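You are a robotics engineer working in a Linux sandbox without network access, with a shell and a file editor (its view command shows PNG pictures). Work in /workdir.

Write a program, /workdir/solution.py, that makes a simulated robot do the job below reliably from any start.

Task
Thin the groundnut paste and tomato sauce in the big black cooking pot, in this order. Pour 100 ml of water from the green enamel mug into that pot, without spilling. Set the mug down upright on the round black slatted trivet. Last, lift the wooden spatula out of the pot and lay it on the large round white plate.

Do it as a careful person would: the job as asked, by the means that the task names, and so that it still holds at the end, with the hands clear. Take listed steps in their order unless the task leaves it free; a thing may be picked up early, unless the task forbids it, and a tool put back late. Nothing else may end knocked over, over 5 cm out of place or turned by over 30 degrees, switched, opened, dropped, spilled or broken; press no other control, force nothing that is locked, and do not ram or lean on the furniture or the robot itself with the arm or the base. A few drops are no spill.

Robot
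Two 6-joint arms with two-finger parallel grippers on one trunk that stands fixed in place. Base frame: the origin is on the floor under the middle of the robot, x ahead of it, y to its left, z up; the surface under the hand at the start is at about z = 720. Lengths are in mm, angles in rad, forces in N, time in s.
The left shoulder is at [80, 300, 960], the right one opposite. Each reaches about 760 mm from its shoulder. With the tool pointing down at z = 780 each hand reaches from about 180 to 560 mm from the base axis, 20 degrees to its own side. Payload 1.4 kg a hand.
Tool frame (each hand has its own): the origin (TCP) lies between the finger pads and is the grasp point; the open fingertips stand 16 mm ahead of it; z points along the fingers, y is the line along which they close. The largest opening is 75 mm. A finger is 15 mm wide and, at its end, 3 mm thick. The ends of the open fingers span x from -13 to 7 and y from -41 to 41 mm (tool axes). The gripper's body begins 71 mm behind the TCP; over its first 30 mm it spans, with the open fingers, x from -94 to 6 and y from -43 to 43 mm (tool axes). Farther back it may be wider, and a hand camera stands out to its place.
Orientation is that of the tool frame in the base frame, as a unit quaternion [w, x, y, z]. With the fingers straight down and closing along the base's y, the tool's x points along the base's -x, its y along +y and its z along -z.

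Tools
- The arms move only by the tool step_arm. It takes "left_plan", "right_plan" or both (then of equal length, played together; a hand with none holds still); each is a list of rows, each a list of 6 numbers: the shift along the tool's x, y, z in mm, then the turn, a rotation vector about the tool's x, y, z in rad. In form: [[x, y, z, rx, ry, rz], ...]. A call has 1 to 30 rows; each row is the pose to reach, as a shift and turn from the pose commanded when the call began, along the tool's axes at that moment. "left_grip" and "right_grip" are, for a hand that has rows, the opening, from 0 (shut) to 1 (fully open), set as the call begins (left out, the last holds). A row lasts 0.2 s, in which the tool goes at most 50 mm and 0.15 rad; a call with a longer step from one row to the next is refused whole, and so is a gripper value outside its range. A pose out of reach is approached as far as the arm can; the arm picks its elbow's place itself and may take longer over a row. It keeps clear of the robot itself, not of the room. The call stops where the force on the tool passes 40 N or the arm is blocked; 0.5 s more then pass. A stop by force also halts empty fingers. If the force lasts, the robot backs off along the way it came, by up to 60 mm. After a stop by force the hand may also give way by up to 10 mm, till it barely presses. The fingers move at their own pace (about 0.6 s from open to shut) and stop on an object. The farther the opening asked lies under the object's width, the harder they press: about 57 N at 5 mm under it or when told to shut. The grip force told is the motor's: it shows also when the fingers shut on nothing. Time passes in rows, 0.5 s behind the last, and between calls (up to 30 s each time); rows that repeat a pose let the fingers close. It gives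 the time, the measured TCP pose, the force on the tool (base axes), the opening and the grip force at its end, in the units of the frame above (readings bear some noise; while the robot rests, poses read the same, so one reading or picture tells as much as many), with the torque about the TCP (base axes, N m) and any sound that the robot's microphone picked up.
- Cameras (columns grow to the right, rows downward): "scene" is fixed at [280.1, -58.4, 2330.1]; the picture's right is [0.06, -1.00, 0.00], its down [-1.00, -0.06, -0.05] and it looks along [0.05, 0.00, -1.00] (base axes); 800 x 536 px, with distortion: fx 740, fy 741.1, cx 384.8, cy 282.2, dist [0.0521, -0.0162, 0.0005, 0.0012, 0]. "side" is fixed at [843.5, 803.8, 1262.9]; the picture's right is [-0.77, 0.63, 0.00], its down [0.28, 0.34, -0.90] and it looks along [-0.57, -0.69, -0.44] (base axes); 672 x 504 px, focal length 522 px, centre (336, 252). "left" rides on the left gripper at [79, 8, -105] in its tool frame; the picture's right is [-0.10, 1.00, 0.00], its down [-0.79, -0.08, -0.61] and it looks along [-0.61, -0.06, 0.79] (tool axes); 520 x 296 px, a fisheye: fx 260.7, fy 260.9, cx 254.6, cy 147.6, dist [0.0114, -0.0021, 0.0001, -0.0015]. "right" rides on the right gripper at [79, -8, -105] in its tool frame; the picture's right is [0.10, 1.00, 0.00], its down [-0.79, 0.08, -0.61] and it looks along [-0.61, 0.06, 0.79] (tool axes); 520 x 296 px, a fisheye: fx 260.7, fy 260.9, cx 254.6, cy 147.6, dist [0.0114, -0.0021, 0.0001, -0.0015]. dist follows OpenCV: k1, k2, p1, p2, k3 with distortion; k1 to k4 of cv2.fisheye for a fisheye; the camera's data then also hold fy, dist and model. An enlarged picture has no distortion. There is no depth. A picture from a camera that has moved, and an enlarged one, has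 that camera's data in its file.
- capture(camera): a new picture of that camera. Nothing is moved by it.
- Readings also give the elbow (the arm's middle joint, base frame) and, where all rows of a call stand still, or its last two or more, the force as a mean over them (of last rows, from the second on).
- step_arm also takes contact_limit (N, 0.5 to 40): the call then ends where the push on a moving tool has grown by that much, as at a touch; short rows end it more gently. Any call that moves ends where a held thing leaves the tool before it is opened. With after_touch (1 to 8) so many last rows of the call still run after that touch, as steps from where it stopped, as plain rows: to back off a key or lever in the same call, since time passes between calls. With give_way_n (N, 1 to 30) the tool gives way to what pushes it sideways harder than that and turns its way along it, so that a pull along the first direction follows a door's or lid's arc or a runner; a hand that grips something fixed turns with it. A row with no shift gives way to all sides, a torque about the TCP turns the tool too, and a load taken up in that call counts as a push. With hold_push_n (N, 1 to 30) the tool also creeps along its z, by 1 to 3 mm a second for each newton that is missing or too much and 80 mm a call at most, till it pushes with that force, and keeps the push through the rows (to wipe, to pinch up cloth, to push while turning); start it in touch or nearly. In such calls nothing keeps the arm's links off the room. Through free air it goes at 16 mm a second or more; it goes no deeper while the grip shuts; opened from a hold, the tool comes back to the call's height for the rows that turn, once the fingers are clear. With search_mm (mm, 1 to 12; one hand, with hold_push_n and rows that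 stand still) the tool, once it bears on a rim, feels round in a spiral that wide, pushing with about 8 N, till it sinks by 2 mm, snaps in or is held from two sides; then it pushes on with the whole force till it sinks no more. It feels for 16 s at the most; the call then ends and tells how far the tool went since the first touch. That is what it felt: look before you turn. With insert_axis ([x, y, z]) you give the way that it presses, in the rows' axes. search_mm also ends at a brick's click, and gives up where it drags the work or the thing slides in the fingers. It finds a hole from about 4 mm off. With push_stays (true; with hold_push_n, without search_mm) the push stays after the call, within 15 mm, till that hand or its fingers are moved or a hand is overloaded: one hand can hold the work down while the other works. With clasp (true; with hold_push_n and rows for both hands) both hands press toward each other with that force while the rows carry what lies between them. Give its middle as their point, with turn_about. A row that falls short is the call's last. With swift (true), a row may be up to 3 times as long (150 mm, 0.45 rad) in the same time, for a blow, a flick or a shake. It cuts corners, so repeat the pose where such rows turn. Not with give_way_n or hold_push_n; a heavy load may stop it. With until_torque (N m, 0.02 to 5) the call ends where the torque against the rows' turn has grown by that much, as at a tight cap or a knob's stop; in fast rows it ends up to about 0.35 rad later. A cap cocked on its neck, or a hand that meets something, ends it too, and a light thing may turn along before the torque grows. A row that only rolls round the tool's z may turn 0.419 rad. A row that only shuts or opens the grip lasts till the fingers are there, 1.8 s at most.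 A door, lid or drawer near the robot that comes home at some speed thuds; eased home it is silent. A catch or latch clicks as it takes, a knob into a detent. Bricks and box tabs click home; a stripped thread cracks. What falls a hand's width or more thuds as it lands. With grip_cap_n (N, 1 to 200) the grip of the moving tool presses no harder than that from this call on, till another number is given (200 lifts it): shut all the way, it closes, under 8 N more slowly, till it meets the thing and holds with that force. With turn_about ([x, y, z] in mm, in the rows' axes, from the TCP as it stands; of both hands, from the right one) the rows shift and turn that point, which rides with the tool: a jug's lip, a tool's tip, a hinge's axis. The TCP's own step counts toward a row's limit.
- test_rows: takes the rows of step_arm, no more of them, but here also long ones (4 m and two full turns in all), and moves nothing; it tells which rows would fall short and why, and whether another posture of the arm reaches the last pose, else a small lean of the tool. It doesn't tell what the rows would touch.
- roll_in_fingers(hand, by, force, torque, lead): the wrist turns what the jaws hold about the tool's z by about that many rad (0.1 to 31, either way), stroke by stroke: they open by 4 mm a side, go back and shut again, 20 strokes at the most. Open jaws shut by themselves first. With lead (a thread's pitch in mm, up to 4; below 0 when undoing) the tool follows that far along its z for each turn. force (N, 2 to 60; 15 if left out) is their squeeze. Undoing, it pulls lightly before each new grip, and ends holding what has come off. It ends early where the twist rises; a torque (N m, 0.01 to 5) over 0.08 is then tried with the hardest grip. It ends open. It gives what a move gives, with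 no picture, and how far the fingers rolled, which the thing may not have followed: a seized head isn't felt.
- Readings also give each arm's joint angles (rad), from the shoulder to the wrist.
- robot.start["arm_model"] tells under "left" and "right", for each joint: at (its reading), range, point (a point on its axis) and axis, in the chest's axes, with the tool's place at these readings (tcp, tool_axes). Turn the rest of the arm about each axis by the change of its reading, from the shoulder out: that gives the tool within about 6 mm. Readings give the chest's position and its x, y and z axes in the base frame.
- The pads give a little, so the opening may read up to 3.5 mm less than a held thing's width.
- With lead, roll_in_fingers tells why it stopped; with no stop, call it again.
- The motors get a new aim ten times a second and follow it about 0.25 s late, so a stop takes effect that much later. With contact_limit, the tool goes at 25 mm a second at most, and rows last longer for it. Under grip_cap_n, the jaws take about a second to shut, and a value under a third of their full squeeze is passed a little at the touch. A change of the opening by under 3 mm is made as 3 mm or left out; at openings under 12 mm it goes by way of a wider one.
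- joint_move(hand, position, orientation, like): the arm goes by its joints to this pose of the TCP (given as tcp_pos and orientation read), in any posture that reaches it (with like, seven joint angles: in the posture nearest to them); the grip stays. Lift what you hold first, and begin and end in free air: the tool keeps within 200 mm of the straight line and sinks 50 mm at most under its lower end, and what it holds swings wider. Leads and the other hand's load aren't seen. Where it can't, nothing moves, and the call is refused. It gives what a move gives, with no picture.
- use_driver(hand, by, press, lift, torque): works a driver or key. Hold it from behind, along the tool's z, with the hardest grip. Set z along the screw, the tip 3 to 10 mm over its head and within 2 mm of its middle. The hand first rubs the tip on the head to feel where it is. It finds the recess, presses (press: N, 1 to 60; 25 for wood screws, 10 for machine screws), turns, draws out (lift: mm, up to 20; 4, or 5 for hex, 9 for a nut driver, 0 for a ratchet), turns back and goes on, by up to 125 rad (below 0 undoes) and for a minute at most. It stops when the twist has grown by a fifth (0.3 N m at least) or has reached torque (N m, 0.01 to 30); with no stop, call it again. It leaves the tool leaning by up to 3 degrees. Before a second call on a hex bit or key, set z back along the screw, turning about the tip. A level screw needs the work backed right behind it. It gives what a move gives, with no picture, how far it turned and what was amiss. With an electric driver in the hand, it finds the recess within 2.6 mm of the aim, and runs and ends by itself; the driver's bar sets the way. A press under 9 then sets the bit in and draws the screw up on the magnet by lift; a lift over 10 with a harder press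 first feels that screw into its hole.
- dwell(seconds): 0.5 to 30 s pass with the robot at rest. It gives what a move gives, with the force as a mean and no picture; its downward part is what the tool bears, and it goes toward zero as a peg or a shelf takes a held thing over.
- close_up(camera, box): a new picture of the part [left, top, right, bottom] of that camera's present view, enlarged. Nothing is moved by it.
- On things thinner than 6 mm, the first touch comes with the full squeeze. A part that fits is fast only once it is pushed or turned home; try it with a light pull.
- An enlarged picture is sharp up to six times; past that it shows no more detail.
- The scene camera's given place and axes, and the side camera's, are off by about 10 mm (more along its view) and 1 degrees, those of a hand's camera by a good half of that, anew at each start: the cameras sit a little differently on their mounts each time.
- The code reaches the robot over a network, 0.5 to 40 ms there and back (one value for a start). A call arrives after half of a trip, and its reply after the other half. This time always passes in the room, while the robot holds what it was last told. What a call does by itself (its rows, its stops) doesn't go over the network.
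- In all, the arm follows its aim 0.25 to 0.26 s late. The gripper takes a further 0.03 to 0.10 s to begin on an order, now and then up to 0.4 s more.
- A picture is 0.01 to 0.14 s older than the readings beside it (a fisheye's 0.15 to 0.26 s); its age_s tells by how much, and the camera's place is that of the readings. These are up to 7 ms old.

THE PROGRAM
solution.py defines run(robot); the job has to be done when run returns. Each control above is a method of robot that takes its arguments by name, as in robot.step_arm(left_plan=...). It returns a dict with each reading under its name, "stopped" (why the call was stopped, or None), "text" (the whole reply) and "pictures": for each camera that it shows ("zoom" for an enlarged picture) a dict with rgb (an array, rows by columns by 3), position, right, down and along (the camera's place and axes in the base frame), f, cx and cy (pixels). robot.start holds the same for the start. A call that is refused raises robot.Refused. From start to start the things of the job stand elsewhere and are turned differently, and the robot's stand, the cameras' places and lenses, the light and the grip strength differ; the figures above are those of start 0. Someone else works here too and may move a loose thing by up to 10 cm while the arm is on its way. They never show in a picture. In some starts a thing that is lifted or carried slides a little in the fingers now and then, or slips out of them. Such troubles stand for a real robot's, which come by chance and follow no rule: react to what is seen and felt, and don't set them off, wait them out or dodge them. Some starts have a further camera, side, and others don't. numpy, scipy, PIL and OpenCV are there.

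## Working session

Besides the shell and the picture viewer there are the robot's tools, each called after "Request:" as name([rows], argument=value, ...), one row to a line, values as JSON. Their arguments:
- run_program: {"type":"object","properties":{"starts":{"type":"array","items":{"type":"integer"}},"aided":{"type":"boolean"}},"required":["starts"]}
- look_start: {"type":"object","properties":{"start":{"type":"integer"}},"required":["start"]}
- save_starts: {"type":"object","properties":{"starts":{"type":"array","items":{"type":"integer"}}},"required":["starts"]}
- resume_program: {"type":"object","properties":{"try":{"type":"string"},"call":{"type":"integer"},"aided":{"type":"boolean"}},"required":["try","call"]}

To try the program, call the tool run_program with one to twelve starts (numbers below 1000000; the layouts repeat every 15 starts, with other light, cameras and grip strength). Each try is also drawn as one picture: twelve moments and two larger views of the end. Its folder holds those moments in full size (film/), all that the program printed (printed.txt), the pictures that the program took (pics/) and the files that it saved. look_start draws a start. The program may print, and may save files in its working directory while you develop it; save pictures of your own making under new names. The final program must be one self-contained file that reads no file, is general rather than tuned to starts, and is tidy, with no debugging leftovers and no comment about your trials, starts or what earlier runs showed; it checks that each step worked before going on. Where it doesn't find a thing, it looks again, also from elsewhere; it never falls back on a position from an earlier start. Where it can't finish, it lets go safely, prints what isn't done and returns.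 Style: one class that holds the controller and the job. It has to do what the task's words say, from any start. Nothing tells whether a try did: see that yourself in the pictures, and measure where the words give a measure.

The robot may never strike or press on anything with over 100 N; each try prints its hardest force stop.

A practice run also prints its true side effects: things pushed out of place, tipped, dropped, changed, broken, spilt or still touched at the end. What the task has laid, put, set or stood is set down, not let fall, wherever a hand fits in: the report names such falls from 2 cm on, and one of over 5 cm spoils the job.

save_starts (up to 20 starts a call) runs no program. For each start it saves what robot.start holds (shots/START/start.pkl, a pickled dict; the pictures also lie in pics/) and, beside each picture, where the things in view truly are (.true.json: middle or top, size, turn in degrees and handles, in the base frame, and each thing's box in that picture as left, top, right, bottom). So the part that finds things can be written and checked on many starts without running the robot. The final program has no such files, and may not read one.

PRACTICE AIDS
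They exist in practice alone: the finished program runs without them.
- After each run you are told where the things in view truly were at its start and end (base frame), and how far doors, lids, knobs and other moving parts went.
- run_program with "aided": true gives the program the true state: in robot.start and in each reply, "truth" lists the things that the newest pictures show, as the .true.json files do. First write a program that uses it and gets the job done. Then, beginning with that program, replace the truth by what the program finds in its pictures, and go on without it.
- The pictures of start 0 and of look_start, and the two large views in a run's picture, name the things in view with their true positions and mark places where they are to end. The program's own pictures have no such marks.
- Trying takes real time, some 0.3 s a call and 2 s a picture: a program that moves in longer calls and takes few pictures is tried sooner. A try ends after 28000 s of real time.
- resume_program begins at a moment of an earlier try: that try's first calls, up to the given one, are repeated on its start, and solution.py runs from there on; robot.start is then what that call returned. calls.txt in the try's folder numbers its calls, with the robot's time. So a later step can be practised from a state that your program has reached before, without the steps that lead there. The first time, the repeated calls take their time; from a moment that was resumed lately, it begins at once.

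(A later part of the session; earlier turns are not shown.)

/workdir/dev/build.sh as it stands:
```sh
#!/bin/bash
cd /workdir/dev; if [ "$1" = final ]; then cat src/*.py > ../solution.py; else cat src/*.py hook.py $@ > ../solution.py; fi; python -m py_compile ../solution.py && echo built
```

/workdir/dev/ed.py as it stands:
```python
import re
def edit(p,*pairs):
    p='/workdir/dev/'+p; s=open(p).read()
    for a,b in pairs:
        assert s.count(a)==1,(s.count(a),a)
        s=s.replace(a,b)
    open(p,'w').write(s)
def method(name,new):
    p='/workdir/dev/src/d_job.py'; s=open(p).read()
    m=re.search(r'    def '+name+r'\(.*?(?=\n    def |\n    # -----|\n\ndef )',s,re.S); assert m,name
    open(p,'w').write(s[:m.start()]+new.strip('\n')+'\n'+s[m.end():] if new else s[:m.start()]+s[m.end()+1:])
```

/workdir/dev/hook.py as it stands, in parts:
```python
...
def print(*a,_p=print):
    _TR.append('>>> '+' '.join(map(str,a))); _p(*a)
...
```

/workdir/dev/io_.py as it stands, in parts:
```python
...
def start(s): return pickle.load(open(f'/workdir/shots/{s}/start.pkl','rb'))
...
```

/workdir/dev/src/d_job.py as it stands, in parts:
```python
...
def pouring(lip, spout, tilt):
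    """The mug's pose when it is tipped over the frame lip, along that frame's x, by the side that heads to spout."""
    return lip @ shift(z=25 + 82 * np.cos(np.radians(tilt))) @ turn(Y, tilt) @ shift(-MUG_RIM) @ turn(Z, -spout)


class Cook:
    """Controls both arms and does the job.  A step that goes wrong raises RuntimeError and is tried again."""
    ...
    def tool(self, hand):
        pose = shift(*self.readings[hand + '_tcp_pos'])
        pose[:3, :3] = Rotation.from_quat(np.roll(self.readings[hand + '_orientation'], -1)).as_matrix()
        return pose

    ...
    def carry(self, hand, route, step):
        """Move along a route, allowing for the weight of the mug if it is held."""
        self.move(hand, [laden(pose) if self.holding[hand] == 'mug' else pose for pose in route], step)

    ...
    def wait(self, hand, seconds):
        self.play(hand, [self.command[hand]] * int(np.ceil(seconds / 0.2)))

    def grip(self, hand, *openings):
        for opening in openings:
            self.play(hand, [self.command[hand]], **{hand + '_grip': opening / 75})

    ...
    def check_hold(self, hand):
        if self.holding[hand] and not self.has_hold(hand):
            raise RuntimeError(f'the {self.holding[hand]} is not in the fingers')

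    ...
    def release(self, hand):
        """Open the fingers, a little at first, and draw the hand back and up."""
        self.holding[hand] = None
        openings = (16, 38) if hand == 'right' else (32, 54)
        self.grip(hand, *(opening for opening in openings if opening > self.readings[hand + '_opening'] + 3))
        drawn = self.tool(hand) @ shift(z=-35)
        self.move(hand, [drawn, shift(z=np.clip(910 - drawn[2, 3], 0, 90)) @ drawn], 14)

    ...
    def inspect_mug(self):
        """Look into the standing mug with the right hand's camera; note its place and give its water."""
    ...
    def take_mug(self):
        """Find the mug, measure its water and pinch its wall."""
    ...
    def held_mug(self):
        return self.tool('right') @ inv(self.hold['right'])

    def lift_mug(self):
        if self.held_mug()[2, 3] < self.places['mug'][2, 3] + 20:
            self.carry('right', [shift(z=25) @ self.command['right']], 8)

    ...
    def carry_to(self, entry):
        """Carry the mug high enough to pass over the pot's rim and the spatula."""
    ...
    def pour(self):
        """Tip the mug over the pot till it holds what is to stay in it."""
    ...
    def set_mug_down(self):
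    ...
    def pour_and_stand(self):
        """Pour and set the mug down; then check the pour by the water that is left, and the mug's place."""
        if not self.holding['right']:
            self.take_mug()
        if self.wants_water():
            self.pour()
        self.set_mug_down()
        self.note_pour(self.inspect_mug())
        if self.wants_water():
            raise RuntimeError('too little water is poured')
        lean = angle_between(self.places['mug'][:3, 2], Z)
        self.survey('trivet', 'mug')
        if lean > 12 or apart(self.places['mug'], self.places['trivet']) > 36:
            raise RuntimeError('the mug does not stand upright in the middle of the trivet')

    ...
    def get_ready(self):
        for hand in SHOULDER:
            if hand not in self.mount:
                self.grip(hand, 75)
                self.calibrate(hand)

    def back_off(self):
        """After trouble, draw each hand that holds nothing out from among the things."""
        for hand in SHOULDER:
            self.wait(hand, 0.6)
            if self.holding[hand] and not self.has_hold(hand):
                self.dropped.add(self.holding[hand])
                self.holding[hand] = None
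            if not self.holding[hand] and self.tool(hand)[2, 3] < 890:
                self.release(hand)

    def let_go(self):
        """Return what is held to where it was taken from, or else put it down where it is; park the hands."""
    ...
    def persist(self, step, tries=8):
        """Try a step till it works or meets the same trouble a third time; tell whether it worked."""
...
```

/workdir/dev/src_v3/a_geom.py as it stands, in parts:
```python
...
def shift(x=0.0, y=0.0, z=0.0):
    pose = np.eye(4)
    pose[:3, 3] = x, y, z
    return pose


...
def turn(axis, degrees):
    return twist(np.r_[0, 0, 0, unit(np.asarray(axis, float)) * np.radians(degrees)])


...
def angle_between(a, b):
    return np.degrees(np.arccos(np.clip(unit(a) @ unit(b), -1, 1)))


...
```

View /workdir/view/a.png

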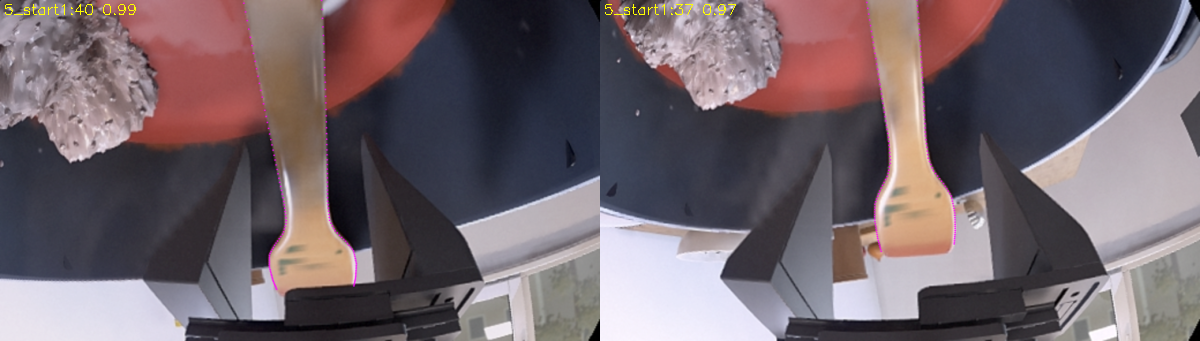

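```bash
cd /workdir/dev; cat > e6.py <<'EOF'
from ed import *
edit('src/d_job.py',
("""            if not self.holding[hand] and self.tool(hand)[2, 3] < 890:
                self.release(hand)
""","""            if not self.holding[hand] and self.tool(hand)[2, 3] < 890:
                with contextlib.suppress(RuntimeError):
                    self.release(hand)
"""))
EOF
python e6.py
cat > x_mug.py <<'EOF'

# ======== fault tests of the mug steps (practice only)
_POT={(480,18):0,(480,101):1,(480,187):2,(430,16):3,(480,148):4,(430,136):5,(530,18):6,(530,38):7,(489,110):8,(480,136):9,(480,114):10,(480,204):11,(480,121):12,(480,35):13,(480,118):14}
_FAULT={4:['off1','drop1'],6:['off2','drop2'],8:['short','trivet'],11:['giveup']}
def _run(self):
    p=[t for t in self.robot.start['truth'] if t['name']=='black cooking pot'][0]['centre']; F=_FAULT[_POT[round(p[0]),round(p[1])]]; print('fault',F)
    def due(k):
        if k in F: F.remove(k); return True
    def drop(): self.grip('right',20); self.grip('right',0); self.check_hold('right')
    def wrap_(name,before=None,after=None):
        f=getattr(self,name)
        def g(*a,**k):
            if before: before()
            o=f(*a,**k)
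            if after: after()
            return o
        setattr(self,name,g)
    def off(t,x,y): self.places[t]=shift(x,y)@self.places[t]
    def b_insp():
        if due('off1'): off('mug',30,-85)
    def b_plan():
        if due('off2'): off('mug',-35,-40)
    def a_lift():
        if due('drop1'): drop()
    def b_put():
        if self.holding['right'] and due('drop2'): drop()
    def b_pour():
        if due('short'): self.poured=30; self._fix=True
    def a_pour():
        if getattr(self,'_fix',0): self.poured-=30; self._fix=0
    def a_sight():
        if due('trivet'): off('trivet',-20,60)
    def b_carry():
        if 'giveup' in F: raise RuntimeError('made-up trouble')
    wrap_('inspect_mug',b_insp); wrap_('plan_pinch',b_plan); wrap_('lift_mug',None,a_lift); wrap_('put_down',b_put); wrap_('pour',b_pour,a_pour); wrap_('sight_trivet',None,a_sight); wrap_('see_tipped_mug',b_carry)
    ok=self.persist(self.get_ready) and self.persist(self.pour_and_stand)
    if not ok: self.persist(self.let_go,2)
    print('stood',ok,self.poured,self.spilt,self.water,self.dropped)
Cook.run=_run
EOF
./build.sh x_mug.py
```

```text
built
```

Request:
run_program(starts=[4,6,8,11], aided=true)

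```text
start 4: the program ran to its end; ended at 166 s after 110 calls; force stops 0; side effects: none; picture: runs/016_start4/film.png
truly, at the start (base frame, mm): enamel mug middle [450.0, -129.0, 760.0], turned -172.0 degrees; black cooking pot middle [480.0, 148.0, 780.0], turned 180.0 degrees; trivet top [369.0, -327.0, 738.0], turned 15.0 degrees; wooden spatula middle [420.0, 75.0, 816.0], turned 64.0 degrees; dinner plate middle [410.0, 448.0, 732.0], turned 180.0 degrees; trivet middle [369.0, -327.0, 729.0], turned 15.0 degrees; milk jug middle [615.0, 273.0, 770.0], turned -80.0 degrees; back left ring knob middle [617.0, -315.0, 767.0], turned to 0.0 degrees (shut 0.0, open 160.0); front left ring knob middle [617.0, -205.0, 767.0], turned to 0.0 degrees (shut 0.0, open 160.0); groundnut paste middle [533.0, 108.0, 743.0]; back right ring knob middle [617.0, -450.0, 767.0], turned to 0.0 degrees (shut 0.0, open 160.0); plastic jug middle [670.0, -373.0, 937.0], turned -4.0 degrees; groundnut bowl middle [625.0, 438.0, 754.0], turned 180.0 degrees; front right ring knob middle [617.0, -560.0, 767.0], turned to 0.0 degrees (shut 0.0, open 160.0); kitchen scale tare button middle [589.0, 578.0, 739.0], slid to -0.0 (shut 0.0, open 2.0); large burner cap middle [758.0, -249.0, 830.0], turned -180.0 degrees
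truly, at the end (base frame, mm): enamel mug middle [356.0, -317.0, 778.0], turned 151.0 degrees; black cooking pot middle [480.0, 148.0, 780.0], turned 180.0 degrees; trivet top [369.0, -327.0, 738.0], turned 15.0 degrees; wooden spatula middle [422.0, 76.0, 815.0], turned 64.0 degrees; dinner plate middle [410.0, 448.0, 732.0], turned 180.0 degrees; trivet middle [369.0, -327.0, 729.0], turned 15.0 degrees
truly, parts that move: back left ring knob turns from 0 (shut) to 160 (open) degrees: 0 at the start, 0 to 0 on the way, 0 at the end; front left ring knob turns from 0 (shut) to 160 (open) degrees: 0 at the start, 0 to 0 on the way, 0 at the end; back right ring knob turns from 0 (shut) to 160 (open) degrees: 0 at the start, 0 to 0 on the way, 0 at the end; front right ring knob turns from 0 (shut) to 160 (open) degrees: 0 at the start, 0 to 0 on the way, 0 at the end; kitchen scale tare button slides from 0 (shut) to 2 (open) mm: -0 at the start, -0 to -0 on the way, -0 at the end
fault ['off1', 'drop1']
Trouble: the mug is no longer where it was.
Trouble: the mug is not in the fingers.
stood True 97.93012203837503 0.0 39.932671122445306 {'mug'}

start 6: the program ran to its end; ended at 116 s after 80 calls; force stops 0; side effects: none; picture: runs/016_start6/film.png
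truly, at the start (base frame, mm): enamel mug middle [545.0, -276.0, 760.0], turned 157.0 degrees; black cooking pot middle [530.0, 18.0, 780.0], turned 180.0 degrees; trivet top [439.0, -518.0, 738.0], turned -45.0 degrees; wooden spatula middle [470.0, -55.0, 816.0], turned 64.0 degrees; dinner plate middle [415.0, 375.0, 732.0], turned 5.0 degrees; trivet middle [439.0, -518.0, 729.0], turned -45.0 degrees; front left ring knob middle [667.0, -255.0, 767.0], turned to 0.0 degrees (shut 0.0, open 160.0); back left ring knob middle [667.0, -365.0, 767.0], turned to 0.0 degrees (shut 0.0, open 160.0); groundnut bowl middle [675.0, 308.0, 754.0], turned 180.0 degrees; kitchen scale tare button middle [639.0, 448.0, 739.0], slid to -0.0 (shut 0.0, open 2.0); milk jug middle [665.0, 143.0, 770.0], turned -80.0 degrees; plastic jug middle [720.0, -423.0, 937.0], turned -4.0 degrees; back right ring knob middle [667.0, -500.0, 767.0], turned to 0.0 degrees (shut 0.0, open 160.0); groundnut paste middle [583.0, -22.0, 743.0]; large burner cap middle [808.0, -299.0, 830.0], turned -180.0 degrees; kitchen scale middle [725.0, 503.0, 729.0], turned -90.0 degrees
truly, at the end (base frame, mm): enamel mug middle [469.0, -504.0, 778.0], turned 106.0 degrees; black cooking pot middle [530.0, 18.0, 780.0], turned 180.0 degrees; trivet top [439.0, -518.0, 738.0], turned -45.0 degrees; wooden spatula middle [471.0, -54.0, 815.0], turned 64.0 degrees; dinner plate middle [415.0, 375.0, 732.0], turned 5.0 degrees; trivet middle [439.0, -518.0, 729.0], turned -45.0 degrees
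truly, parts that move: front left ring knob turns from 0 (shut) to 160 (open) degrees: 0 at the start, 0 to 0 on the way, 0 at the end; back left ring knob turns from 0 (shut) to 160 (open) degrees: 0 at the start, 0 to 0 on the way, 0 at the end; kitchen scale tare button slides from 0 (shut) to 2 (open) mm: -0 at the start, -0 to -0 on the way, -0 at the end; back right ring knob turns from 0 (shut) to 160 (open) degrees: 0 at the start, 0 to 0 on the way, 0 at the end; front right ring knob turns from 0 (shut) to 160 (open) degrees: 0 at the start, 0 to 0 on the way, 0 at the end
fault ['off2', 'drop2']
stood True 100.78245568997816 0.0 56.09589514819653 set()

start 8: the program ran to its end; ended at 172 s after 122 calls; force stops 0; side effects: none; picture: runs/016_start8/film.png
truly, at the start (base frame, mm): enamel mug middle [575.0, -176.0, 760.0], turned 174.0 degrees; black cooking pot middle [489.0, 110.0, 780.0], turned 180.0 degrees; trivet top [408.0, -400.0, 738.0], turned 45.0 degrees; wooden spatula middle [429.0, 37.0, 816.0], turned 64.0 degrees; dinner plate middle [419.0, 410.0, 732.0], turned 180.0 degrees; trivet middle [408.0, -400.0, 729.0], turned 45.0 degrees; milk jug middle [624.0, 235.0, 770.0], turned -80.0 degrees; groundnut bowl middle [634.0, 400.0, 754.0], turned 180.0 degrees; back left ring knob middle [667.0, -315.0, 767.0], turned to 0.0 degrees (shut 0.0, open 160.0); groundnut paste middle [542.0, 70.0, 743.0]; front left ring knob middle [667.0, -205.0, 767.0], turned to 0.0 degrees (shut 0.0, open 160.0); back right ring knob middle [667.0, -450.0, 767.0], turned to 0.0 degrees (shut 0.0, open 160.0); plastic jug middle [720.0, -373.0, 937.0], turned -4.0 degrees; kitchen scale tare button middle [598.0, 540.0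, 739.0], slid to -0.0 (shut 0.0, open 2.0); salt dish middle [744.0, 230.0, 743.0], turned 180.0 degrees; front right ring knob middle [667.0, -560.0, 767.0], turned to 0.0 degrees (shut 0.0, open 160.0)
truly, at the end (base frame, mm): enamel mug middle [406.0, -388.0, 778.0], turned 151.0 degrees; black cooking pot middle [489.0, 110.0, 780.0], turned 180.0 degrees; trivet top [408.0, -400.0, 738.0], turned 45.0 degrees; wooden spatula middle [432.0, 39.0, 814.0], turned 64.0 degrees; dinner plate middle [419.0, 410.0, 732.0], turned 180.0 degrees; trivet middle [408.0, -400.0, 729.0], turned 45.0 degrees
truly, parts that move: back left ring knob turns from 0 (shut) to 160 (open) degrees: 0 at the start, 0 to 0 on the way, 0 at the end; front left ring knob turns from 0 (shut) to 160 (open) degrees: 0 at the start, 0 to 0 on the way, 0 at the end; back right ring knob turns from 0 (shut) to 160 (open) degrees: 0 at the start, 0 to 0 on the way, 0 at the end; kitchen scale tare button slides from 0 (shut) to 2 (open) mm: -0 at the start, -0 to -0 on the way, -0 at the end; front right ring knob turns from 0 (shut) to 160 (open) degrees: 0 at the start, 0 to 0 on the way, 0 at the end; right table drawer slides from 0 (shut) to 320 (open) mm: -0 at the start, -0 to -0 on the way, -0 at the end
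fault ['short', 'trivet']
Trouble: the trivet is no longer where it was.
stood True 97.930122038375 0.0 55.1451172643288 set()

start 11: the program ran to its end; ended at 104 s after 64 calls; force stops 0; side effects: none; picture: runs/016_start11/film.png
truly, at the start (base frame, mm): enamel mug middle [472.0, -85.0, 760.0], turned 168.0 degrees; black cooking pot middle [480.0, 204.0, 780.0], turned 180.0 degrees; trivet top [409.0, -335.0, 738.0], turned -30.0 degrees; wooden spatula middle [420.0, 131.0, 816.0], turned 64.0 degrees; dinner plate middle [410.0, 504.0, 732.0], turned 180.0 degrees; trivet middle [409.0, -335.0, 729.0], turned -30.0 degrees; groundnut paste middle [533.0, 164.0, 743.0]; milk jug middle [615.0, 329.0, 770.0], turned -80.0 degrees; back left ring knob middle [617.0, -265.0, 767.0], turned to 0.0 degrees (shut 0.0, open 160.0); back right ring knob middle [617.0, -400.0, 767.0], turned to 0.0 degrees (shut 0.0, open 160.0); plastic jug middle [670.0, -323.0, 937.0], turned -4.0 degrees; front left ring knob middle [617.0, -155.0, 767.0], turned to 0.0 degrees (shut 0.0, open 160.0); front right ring knob middle [617.0, -510.0, 767.0], turned to 0.0 degrees (shut 0.0, open 160.0); groundnut bowl middle [625.0, 494.0, 754.0], turned 180.0 degrees; salt dish middle [735.0, 324.0, 743.0], turned 180.0 degrees; large burner cap middle [758.0, -199.0, 830.0], turned -180.0 degrees
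truly, at the end (base frame, mm): enamel mug middle [477.0, -81.0, 760.0], turned 157.0 degrees; black cooking pot middle [480.0, 204.0, 780.0], turned 180.0 degrees; trivet top [409.0, -335.0, 738.0], turned -30.0 degrees; wooden spatula middle [420.0, 131.0, 816.0], turned 64.0 degrees; dinner plate middle [410.0, 504.0, 732.0], turned 180.0 degrees; trivet middle [409.0, -335.0, 729.0], turned -30.0 degrees
truly, parts that move: back left ring knob turns from 0 (shut) to 160 (open) degrees: 0 at the start, 0 to 0 on the way, 0 at the end; back right ring knob turns from 0 (shut) to 160 (open) degrees: 0 at the start, 0 to 0 on the way, 0 at the end; front left ring knob turns from 0 (shut) to 160 (open) degrees: 0 at the start, 0 to 0 on the way, 0 at the end; front right ring knob turns from 0 (shut) to 160 (open) degrees: 0 at the start, 0 to 0 on the way, 0 at the end; kitchen scale tare button slides from 0 (shut) to 2 (open) mm: -0 at the start, -0 to -0 on the way, -0 at the end
fault ['giveup']
Trouble: made-up trouble.
Trouble: made-up trouble.
Trouble: made-up trouble.
stood False 0.0 0.0 157.82912872204244 set()
```

```bash
cd /workdir/dev; python - <<'EOF'
from ed import *
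edit('src/d_job.py',("self.places['trivet']) > 36:","self.places['trivet']) > 30:"))
EOF
cat > x_dump.py <<'EOF'

# ======== calibration: empty the mug on the table (practice only)
_POUR=False
def _run(self):
    self.get_ready(); self.take_mug(); print('level',round(self.water,1))
    if _POUR:
        self.pour(); print('model',round(self.water,1)); self.set_mug_down(); print('left',round(self.inspect_mug(),1)); self.water=None; self.take_mug(); print('left',round(self.water,1))
    self.lift_mug()
    lip=shift(430,-280,790)@turn(Z,100)
    self.carry_to(shift(z=30)@pouring(lip,100,10))
    for t in (40,70,90,104):
        self.carry('right',[shift(z=30)@pouring(lip,100,t)@self.hold['right']],8); self.wait('right',1)
    self.wait('right',8); print('tilt',angle_between(self.held_mug()[:3,2],Z))
Cook.run=_run
EOF
./build.sh x_dump.py
```

```text
built
```

Request:
run_program(starts=[105,106,108], aided=true)

```text
start 105: the program ran to its end; ended at 46 s after 26 calls; force stops 0; side effects: mug green tipped; spilled 162 ml or g; mug green is still touched; something was spilt; picture: runs/017_start105/film.png
truly, at the start (base frame, mm): enamel mug middle [461.0, -278.0, 760.0], turned 17.0 degrees; black cooking pot middle [480.0, 18.0, 780.0], turned 180.0 degrees; trivet top [341.0, -513.0, 738.0], turned -13.0 degrees; wooden spatula middle [420.0, -55.0, 816.0], turned 64.0 degrees; dinner plate middle [366.0, 333.0, 732.0], turned -87.0 degrees; front left ring knob middle [617.0, -255.0, 767.0], turned to 0.0 degrees (shut 0.0, open 160.0); back left ring knob middle [617.0, -365.0, 767.0], turned to 0.0 degrees (shut 0.0, open 160.0); trivet middle [341.0, -513.0, 729.0], turned -13.0 degrees; groundnut bowl middle [625.0,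 308.0, 754.0], turned 180.0 degrees; kitchen scale tare button middle [589.0, 448.0, 739.0], slid to -0.0 (shut 0.0, open 2.0); milk jug middle [615.0, 143.0, 770.0], turned -80.0 degrees; plastic jug middle [670.0, -423.0, 937.0], turned -4.0 degrees; back right ring knob middle [617.0, -500.0, 767.0], turned to 0.0 degrees (shut 0.0, open 160.0); left table drawer middle [484.0, 483.0, 616.0], slid to 0.0 (shut 0.0, open 320.0); groundnut paste middle [533.0, -22.0, 743.0]; large burner cap middle [758.0, -299.0, 830.0], turned -180.0 degrees
truly, at the end (base frame, mm): enamel mug middle [453.0, -317.0, 910.0], turned 10.0 degrees; black cooking pot middle [480.0, 18.0, 780.0], turned 180.0 degrees; trivet top [341.0, -513.0, 738.0], turned -13.0 degrees; wooden spatula middle [420.0, -55.0, 816.0], turned 64.0 degrees; dinner plate middle [366.0, 333.0, 732.0], turned -87.0 degrees; front left ring knob middle [617.0, -255.0, 767.0], turned to 0.0 degrees (shut 0.0, open 160.0); back left ring knob middle [617.0, -365.0, 767.0], turned to 0.0 degrees (shut 0.0, open 160.0); plastic jug middle [670.0, -423.0, 937.0], turned -4.0 degrees; trivet middle [341.0, -513.0, 729.0], turned -13.0 degrees; back right ring knob middle [617.0, -500.0, 767.0], turned to 0.0 degrees (shut 0.0, open 160.0); large burner cap middle [758.0, -299.0, 830.0], turned -180.0 degrees; groundnut paste middle [533.0, -22.0, 743.0]; front right ring knob middle [617.0, -610.0, 767.0], turned to 0.0 degrees (shut 0.0, open 160.0); small burner cap middle [751.0, -562.0, 830.0], turned 180.0 degrees
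truly, parts that move: front left ring knob turns from 0 (shut) to 160 (open) degrees: 0 at the start, 0 to 0 on the way, 0 at the end; back left ring knob turns from 0 (shut) to 160 (open) degrees: 0 at the start, 0 to 0 on the way, 0 at the end; kitchen scale tare button slides from 0 (shut) to 2 (open) mm: -0 at the start, -0 to -0 on the way, -0 at the end; back right ring knob turns from 0 (shut) to 160 (open) degrees: 0 at the start, 0 to 0 on the way, 0 at the end; left table drawer slides from 0 (shut) to 320 (open) mm: 0 at the start, 0 to 0 on the way, 0 at the end; front right ring knob turns from 0 (shut) to 160 (open) degrees: 0 at the start, 0 to 0 on the way, 0 at the end; right table drawer slides from 0 (shut) to 320 (open) mm: -0 at the start, -0 to -0 on the way, -0 at the end
level 164.5
Traceback (most recent call last):
  File "solution.py", line 1241, in run
    try: Cook(_Proxy(robot)).run()
         ~~~~~~~~~~~~~~~~~~~~~~~^^
  File "solution.py", line 1257, in _run
    self.carry('right',[shift(z=30)@pouring(lip,100,t)@self.hold['right']],8); self.wait('right',1)
    ~~~~~~~~~~^^^^^^^^^^^^^^^^^^^^^^^^^^^^^^^^^^^^^^^^^^^^^^^^^^^^^^^^^^^^^^^
  File "solution.py", line 523, in carry
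    self.move(hand, [laden(pose) if self.holding[hand] == 'mug' else pose for pose in route], step)
    ~~~~~~~~~^^^^^^^^^^^^^^^^^^^^^^^^^^^^^^^^^^^^^^^^^^^^^^^^^^^^^^^^^^^^^^^^^^^^^^^^^^^^^^^^^^^^^^
  File "solution.py", line 518, in move
    self.play(hand, poses + poses[-1:])
    ~~~~~~~~~^^^^^^^^^^^^^^^^^^^^^^^^^^
  File "solution.py", line 514, in play
    raise RuntimeError(f'the {hand} hand fell short of its aim')
RuntimeError: the right hand fell short of its aim

start 106: the program ran to its end; ended at 49 s after 27 calls; force stops 0; side effects: mug green tipped; spilled 152 ml or g; mug green is still touched; something was spilt; picture: runs/017_start106/film.png
truly, at the start (base frame, mm): enamel mug middle [414.0, -266.0, 760.0], turned 174.0 degrees; black cooking pot middle [480.0, 101.0, 780.0], turned 180.0 degrees; trivet top [352.0, -481.0, 738.0], turned -27.0 degrees; wooden spatula middle [420.0, 28.0, 816.0], turned 64.0 degrees; dinner plate middle [410.0, 401.0, 732.0], turned 180.0 degrees; trivet middle [352.0, -481.0, 729.0], turned -27.0 degrees; front left ring knob middle [617.0, -255.0, 767.0], turned to 0.0 degrees (shut 0.0, open 160.0); back left ring knob middle [617.0, -365.0, 767.0], turned to 0.0 degrees (shut 0.0, open 160.0); milk jug middle [615.0, 226.0, 770.0], turned -80.0 degrees; groundnut bowl middle [625.0, 391.0, 754.0], turned 180.0 degrees; plastic jug middle [670.0, -423.0, 937.0], turned -4.0 degrees; groundnut paste middle [533.0, 61.0, 743.0]; back right ring knob middle [617.0, -500.0, 767.0], turned to 0.0 degrees (shut 0.0, open 160.0); kitchen scale tare button middle [589.0, 531.0, 739.0], slid to -0.0 (shut 0.0, open 2.0); large burner cap middle [758.0, -299.0, 830.0], turned -180.0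 degrees; salt dish middle [735.0, 221.0, 743.0], turned 180.0 degrees
truly, at the end (base frame, mm): enamel mug middle [431.0, -322.0, 912.0], turned -167.0 degrees; black cooking pot middle [480.0, 101.0, 780.0], turned 180.0 degrees; trivet top [352.0, -481.0, 738.0], turned -27.0 degrees; wooden spatula middle [420.0, 28.0, 816.0], turned 64.0 degrees; dinner plate middle [410.0, 401.0, 732.0], turned 180.0 degrees; front left ring knob middle [617.0, -255.0, 767.0], turned to 0.0 degrees (shut 0.0, open 160.0); back left ring knob middle [617.0, -365.0, 767.0], turned to 0.0 degrees (shut 0.0, open 160.0); plastic jug middle [670.0, -423.0, 937.0], turned -4.0 degrees; trivet middle [352.0, -481.0, 729.0], turned -27.0 degrees; back right ring knob middle [617.0, -500.0, 767.0], turned to 0.0 degrees (shut 0.0, open 160.0); large burner cap middle [758.0, -299.0, 830.0], turned -180.0 degrees; front right ring knob middle [617.0, -610.0, 767.0], turned to 0.0 degrees (shut 0.0, open 160.0); groundnut paste middle [533.0, 61.0, 743.0]; small burner cap middle [751.0, -562.0, 830.0], turned 180.0 degrees
truly, parts that move: front left ring knob turns from 0 (shut) to 160 (open) degrees: 0 at the start, 0 to 0 on the way, 0 at the end; back left ring knob turns from 0 (shut) to 160 (open) degrees: 0 at the start, 0 to 0 on the way, 0 at the end; back right ring knob turns from 0 (shut) to 160 (open) degrees: 0 at the start, 0 to 0 on the way, 0 at the end; kitchen scale tare button slides from 0 (shut) to 2 (open) mm: -0 at the start, -0 to -0 on the way, -0 at the end; front right ring knob turns from 0 (shut) to 160 (open) degrees: 0 at the start, 0 to 0 on the way, 0 at the end
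level 167.3
Traceback (most recent call last):
  File "solution.py", line 1241, in run
    try: Cook(_Proxy(robot)).run()
         ~~~~~~~~~~~~~~~~~~~~~~~^^
  File "solution.py", line 1257, in _run
    self.carry('right',[shift(z=30)@pouring(lip,100,t)@self.hold['right']],8); self.wait('right',1)
    ~~~~~~~~~~^^^^^^^^^^^^^^^^^^^^^^^^^^^^^^^^^^^^^^^^^^^^^^^^^^^^^^^^^^^^^^^
  File "solution.py", line 523, in carry
    self.move(hand, [laden(pose) if self.holding[hand] == 'mug' else pose for pose in route], step)
    ~~~~~~~~~^^^^^^^^^^^^^^^^^^^^^^^^^^^^^^^^^^^^^^^^^^^^^^^^^^^^^^^^^^^^^^^^^^^^^^^^^^^^^^^^^^^^^^
  File "solution.py", line 518, in move
    self.play(hand, poses + poses[-1:])
    ~~~~~~~~~^^^^^^^^^^^^^^^^^^^^^^^^^^
  File "solution.py", line 514, in play
    raise RuntimeError(f'the {hand} hand fell short of its aim')
RuntimeError: the right hand fell short of its aim

start 108: the program ran to its end; ended at 47 s after 26 calls; force stops 0; side effects: mug green tipped; spilled 141 ml or g; mug green is still touched; something was spilt; picture: runs/017_start108/film.png
truly, at the start (base frame, mm): enamel mug middle [405.0, -264.0, 760.0], turned 180.0 degrees; black cooking pot middle [430.0, 16.0, 780.0], turned 180.0 degrees; trivet top [460.0, -508.0, 738.0], turned 109.0 degrees; wooden spatula middle [370.0, -57.0, 816.0], turned 64.0 degrees; dinner plate middle [336.0, 423.0, 732.0], turned 89.0 degrees; front left ring knob middle [567.0, -255.0, 767.0], turned to 0.0 degrees (shut 0.0, open 160.0); back left ring knob middle [567.0, -365.0, 767.0], turned to 0.0 degrees (shut 0.0, open 160.0); groundnut bowl middle [575.0, 306.0, 754.0], turned 180.0 degrees; kitchen scale tare button middle [539.0, 446.0, 739.0], slid to -0.0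 (shut 0.0, open 2.0); milk jug middle [565.0, 141.0, 770.0], turned -80.0 degrees; plastic jug middle [620.0, -423.0, 937.0], turned -4.0 degrees; trivet middle [460.0, -508.0, 729.0], turned 109.0 degrees; back right ring knob middle [567.0, -500.0, 767.0], turned to 0.0 degrees (shut 0.0, open 160.0); large burner cap middle [708.0, -299.0, 830.0], turned -180.0 degrees; groundnut paste middle [483.0, -24.0, 743.0]; left table drawer middle [434.0, 483.0, 616.0], slid to 0.0 (shut 0.0, open 320.0)
truly, at the end (base frame, mm): enamel mug middle [420.0, -310.0, 903.0], turned -173.0 degrees; black cooking pot middle [430.0, 16.0, 780.0], turned 180.0 degrees; trivet top [460.0, -508.0, 738.0], turned 109.0 degrees; wooden spatula middle [370.0, -57.0, 816.0], turned 64.0 degrees; dinner plate middle [336.0, 423.0, 732.0], turned 89.0 degrees; front left ring knob middle [567.0, -255.0, 767.0], turned to 0.0 degrees (shut 0.0, open 160.0); plastic jug middle [620.0, -423.0, 937.0], turned -4.0 degrees; back left ring knob middle [567.0, -365.0, 767.0], turned to 0.0 degrees (shut 0.0, open 160.0); trivet middle [460.0, -508.0, 729.0], turned 109.0 degrees; large burner cap middle [708.0, -299.0, 830.0], turned -180.0 degrees; back right ring knob middle [567.0, -500.0, 767.0], turned to 0.0 degrees (shut 0.0, open 160.0); groundnut paste middle [483.0, -24.0, 743.0]; front right ring knob middle [567.0, -610.0, 767.0], turned to 0.0 degrees (shut 0.0, open 160.0); small burner cap middle [701.0, -562.0, 830.0], turned 180.0 degrees; pan support middle [841.0, -295.0, 828.0], turned 180.0 degrees; kitchen scale tare button middle [539.0, 446.0, 739.0], slid to -0.0 (shut 0.0, open 2.0)
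truly, parts that move: front left ring knob turns from 0 (shut) to 160 (open) degrees: 0 at the start, 0 to 0 on the way, 0 at the end; back left ring knob turns from 0 (shut) to 160 (open) degrees: 0 at the start, 0 to 0 on the way, 0 at the end; kitchen scale tare button slides from 0 (shut) to 2 (open) mm: -0 at the start, -0 to -0 on the way, -0 at the end; back right ring knob turns from 0 (shut) to 160 (open) degrees: 0 at the start, 0 to 0 on the way, 0 at the end; left table drawer slides from 0 (shut) to 320 (open) mm: 0 at the start, 0 to 0 on the way, 0 at the end; front right ring knob turns from 0 (shut) to 160 (open) degrees: 0 at the start, 0 to 0 on the way, 0 at the end
level 149.3
Traceback (most recent call last):
  File "solution.py", line 1241, in run
    try: Cook(_Proxy(robot)).run()
         ~~~~~~~~~~~~~~~~~~~~~~~^^
  File "solution.py", line 1257, in _run
    self.carry('right',[shift(z=30)@pouring(lip,100,t)@self.hold['right']],8); self.wait('right',1)
    ~~~~~~~~~~^^^^^^^^^^^^^^^^^^^^^^^^^^^^^^^^^^^^^^^^^^^^^^^^^^^^^^^^^^^^^^^
  File "solution.py", line 523, in carry
    self.move(hand, [laden(pose) if self.holding[hand] == 'mug' else pose for pose in route], step)
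    ~~~~~~~~~^^^^^^^^^^^^^^^^^^^^^^^^^^^^^^^^^^^^^^^^^^^^^^^^^^^^^^^^^^^^^^^^^^^^^^^^^^^^^^^^^^^^^^
  File "solution.py", line 518, in move
    self.play(hand, poses + poses[-1:])
    ~~~~~~~~~^^^^^^^^^^^^^^^^^^^^^^^^^^
  File "solution.py", line 514, in play
    raise RuntimeError(f'the {hand} hand fell short of its aim')
RuntimeError: the right hand fell short of its aim
```

```bash
cd /workdir/dev; cat > x_dump.py <<'EOF'

# ======== calibration: empty the mug on the table (practice only)
def _run(self):
    self.get_ready(); self.take_mug(); print('level',round(self.water,1))
    if _POUR:
        self.pour(); print('model',round(self.water,1)); self.set_mug_down(); print('left',round(self.inspect_mug(),1)); self.water=None; self.take_mug(); print('left',round(self.water,1))
    self.lift_mug()
    lip=shift(400,-280,790)@turn(Z,125)
    self.carry_to(shift(z=30)@pouring(lip,135,10))
    with contextlib.suppress(RuntimeError):
        for t in (40,70,90,104):
            self.carry('right',[shift(z=30)@pouring(lip,135,t)@self.hold['right']],8); self.wait('right',1)
    self.robot.dwell(seconds=15); print('tilt',angle_between(self.held_mug()[:3,2],Z))
Cook.run=_run
EOF
echo "_POUR=False" > x_p.py; ./build.sh x_dump.py x_p.py
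```

```text
built
```

Request:
run_program(starts=[106,108], aided=true)

```text
start 106: the program ran to its end; ended at 61 s after 28 calls; force stops 0; side effects: mug green tipped; spilled 95 ml or g; mug green is still touched; something was spilt; picture: runs/018_start106/film.png
truly, at the start (base frame, mm): enamel mug middle [414.0, -266.0, 760.0], turned 174.0 degrees; black cooking pot middle [480.0, 101.0, 780.0], turned 180.0 degrees; trivet top [352.0, -481.0, 738.0], turned -27.0 degrees; wooden spatula middle [420.0, 28.0, 816.0], turned 64.0 degrees; dinner plate middle [410.0, 401.0, 732.0], turned 180.0 degrees; trivet middle [352.0, -481.0, 729.0], turned -27.0 degrees; front left ring knob middle [617.0, -255.0, 767.0], turned to 0.0 degrees (shut 0.0, open 160.0); back left ring knob middle [617.0, -365.0, 767.0], turned to 0.0 degrees (shut 0.0, open 160.0); milk jug middle [615.0, 226.0, 770.0], turned -80.0 degrees; groundnut bowl middle [625.0, 391.0, 754.0], turned 180.0 degrees; plastic jug middle [670.0, -423.0, 937.0], turned -4.0 degrees; groundnut paste middle [533.0, 61.0, 743.0]; back right ring knob middle [617.0, -500.0, 767.0], turned to 0.0 degrees (shut 0.0, open 160.0); kitchen scale tare button middle [589.0, 531.0, 739.0], slid to -0.0 (shut 0.0, open 2.0); large burner cap middle [758.0, -299.0, 830.0], turned -180.0 degrees; salt dish middle [735.0, 221.0, 743.0], turned 180.0 degrees
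truly, at the end (base frame, mm): enamel mug middle [421.0, -330.0, 915.0], turned -142.0 degrees; black cooking pot middle [480.0, 101.0, 780.0], turned 180.0 degrees; trivet top [352.0, -481.0, 738.0], turned -27.0 degrees; wooden spatula middle [420.0, 28.0, 816.0], turned 64.0 degrees; dinner plate middle [410.0, 401.0, 732.0], turned 180.0 degrees; trivet middle [352.0, -481.0, 729.0], turned -27.0 degrees; back left ring knob middle [617.0, -365.0, 767.0], turned to 0.0 degrees (shut 0.0, open 160.0); plastic jug middle [670.0, -423.0, 937.0], turned -4.0 degrees; front left ring knob middle [617.0, -255.0, 767.0], turned to 0.0 degrees (shut 0.0, open 160.0); back right ring knob middle [617.0, -500.0, 767.0], turned to 0.0 degrees (shut 0.0, open 160.0); large burner cap middle [758.0, -299.0, 830.0], turned -180.0 degrees; front right ring knob middle [617.0, -610.0, 767.0], turned to 0.0 degrees (shut 0.0, open 160.0); small burner cap middle [751.0, -562.0, 830.0], turned 180.0 degrees
truly, parts that move: front left ring knob turns from 0 (shut) to 160 (open) degrees: 0 at the start, 0 to 0 on the way, 0 at the end; back left ring knob turns from 0 (shut) to 160 (open) degrees: 0 at the start, 0 to 0 on the way, 0 at the end; back right ring knob turns from 0 (shut) to 160 (open) degrees: 0 at the start, 0 to 0 on the way, 0 at the end; kitchen scale tare button slides from 0 (shut) to 2 (open) mm: -0 at the start, -0 to -0 on the way, -0 at the end; front right ring knob turns from 0 (shut) to 160 (open) degrees: 0 at the start, 0 to 0 on the way, 0 at the end
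level 166.4
tilt 69.37114621657699

start 108: the program ran to its end; ended at 57 s after 25 calls; force stops 0; side effects: mug green tipped; spilled 80 ml or g; mug green is still touched; something was spilt; picture: runs/018_start108/film.png
truly, at the start (base frame, mm): enamel mug middle [405.0, -264.0, 760.0], turned 180.0 degrees; black cooking pot middle [430.0, 16.0, 780.0], turned 180.0 degrees; trivet top [460.0, -508.0, 738.0], turned 109.0 degrees; wooden spatula middle [370.0, -57.0, 816.0], turned 64.0 degrees; dinner plate middle [336.0, 423.0, 732.0], turned 89.0 degrees; front left ring knob middle [567.0, -255.0, 767.0], turned to 0.0 degrees (shut 0.0, open 160.0); back left ring knob middle [567.0, -365.0, 767.0], turned to 0.0 degrees (shut 0.0, open 160.0); groundnut bowl middle [575.0, 306.0, 754.0], turned 180.0 degrees; kitchen scale tare button middle [539.0, 446.0, 739.0], slid to -0.0 (shut 0.0, open 2.0); milk jug middle [565.0, 141.0, 770.0], turned -80.0 degrees; plastic jug middle [620.0, -423.0, 937.0], turned -4.0 degrees; trivet middle [460.0, -508.0, 729.0], turned 109.0 degrees; back right ring knob middle [567.0, -500.0, 767.0], turned to 0.0 degrees (shut 0.0, open 160.0); large burner cap middle [708.0, -299.0, 830.0], turned -180.0 degrees; groundnut paste middle [483.0, -24.0, 743.0]; left table drawer middle [434.0, 483.0, 616.0], slid to 0.0 (shut 0.0, open 320.0)
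truly, at the end (base frame, mm): enamel mug middle [417.0, -320.0, 905.0], turned -178.0 degrees; black cooking pot middle [430.0, 16.0, 780.0], turned 180.0 degrees; trivet top [460.0, -508.0, 738.0], turned 109.0 degrees; wooden spatula middle [370.0, -57.0, 816.0], turned 64.0 degrees; dinner plate middle [336.0, 423.0, 732.0], turned 89.0 degrees; plastic jug middle [620.0, -423.0, 937.0], turned -4.0 degrees; back left ring knob middle [567.0, -365.0, 767.0], turned to 0.0 degrees (shut 0.0, open 160.0); front left ring knob middle [567.0, -255.0, 767.0], turned to 0.0 degrees (shut 0.0, open 160.0); trivet middle [460.0, -508.0, 729.0], turned 109.0 degrees; back right ring knob middle [567.0, -500.0, 767.0], turned to 0.0 degrees (shut 0.0, open 160.0); large burner cap middle [708.0, -299.0, 830.0], turned -180.0 degrees; front right ring knob middle [567.0, -610.0, 767.0], turned to 0.0 degrees (shut 0.0, open 160.0); groundnut paste middle [483.0, -24.0, 743.0]; small burner cap middle [701.0, -562.0, 830.0], turned 180.0 degrees; kitchen scale tare button middle [539.0, 446.0, 739.0], slid to -0.0 (shut 0.0, open 2.0)
truly, parts that move: front left ring knob turns from 0 (shut) to 160 (open) degrees: 0 at the start, 0 to 0 on the way, 0 at the end; back left ring knob turns from 0 (shut) to 160 (open) degrees: 0 at the start, 0 to 0 on the way, 0 at the end; kitchen scale tare button slides from 0 (shut) to 2 (open) mm: -0 at the start, -0 to -0 on the way, -0 at the end; back right ring knob turns from 0 (shut) to 160 (open) degrees: 0 at the start, 0 to 0 on the way, 0 at the end; left table drawer slides from 0 (shut) to 320 (open) mm: 0 at the start, 0 to 0 on the way, 0 at the end; front right ring knob turns from 0 (shut) to 160 (open) degrees: 0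 at the start, 0 to 0 on the way, 0 at the end
level 148.3
tilt 69.14263457424266
```

```bash
cd /workdir/dev; echo "_POUR=True" > x_p.py; ./build.sh x_dump.py x_p.py
```

```text
built
```

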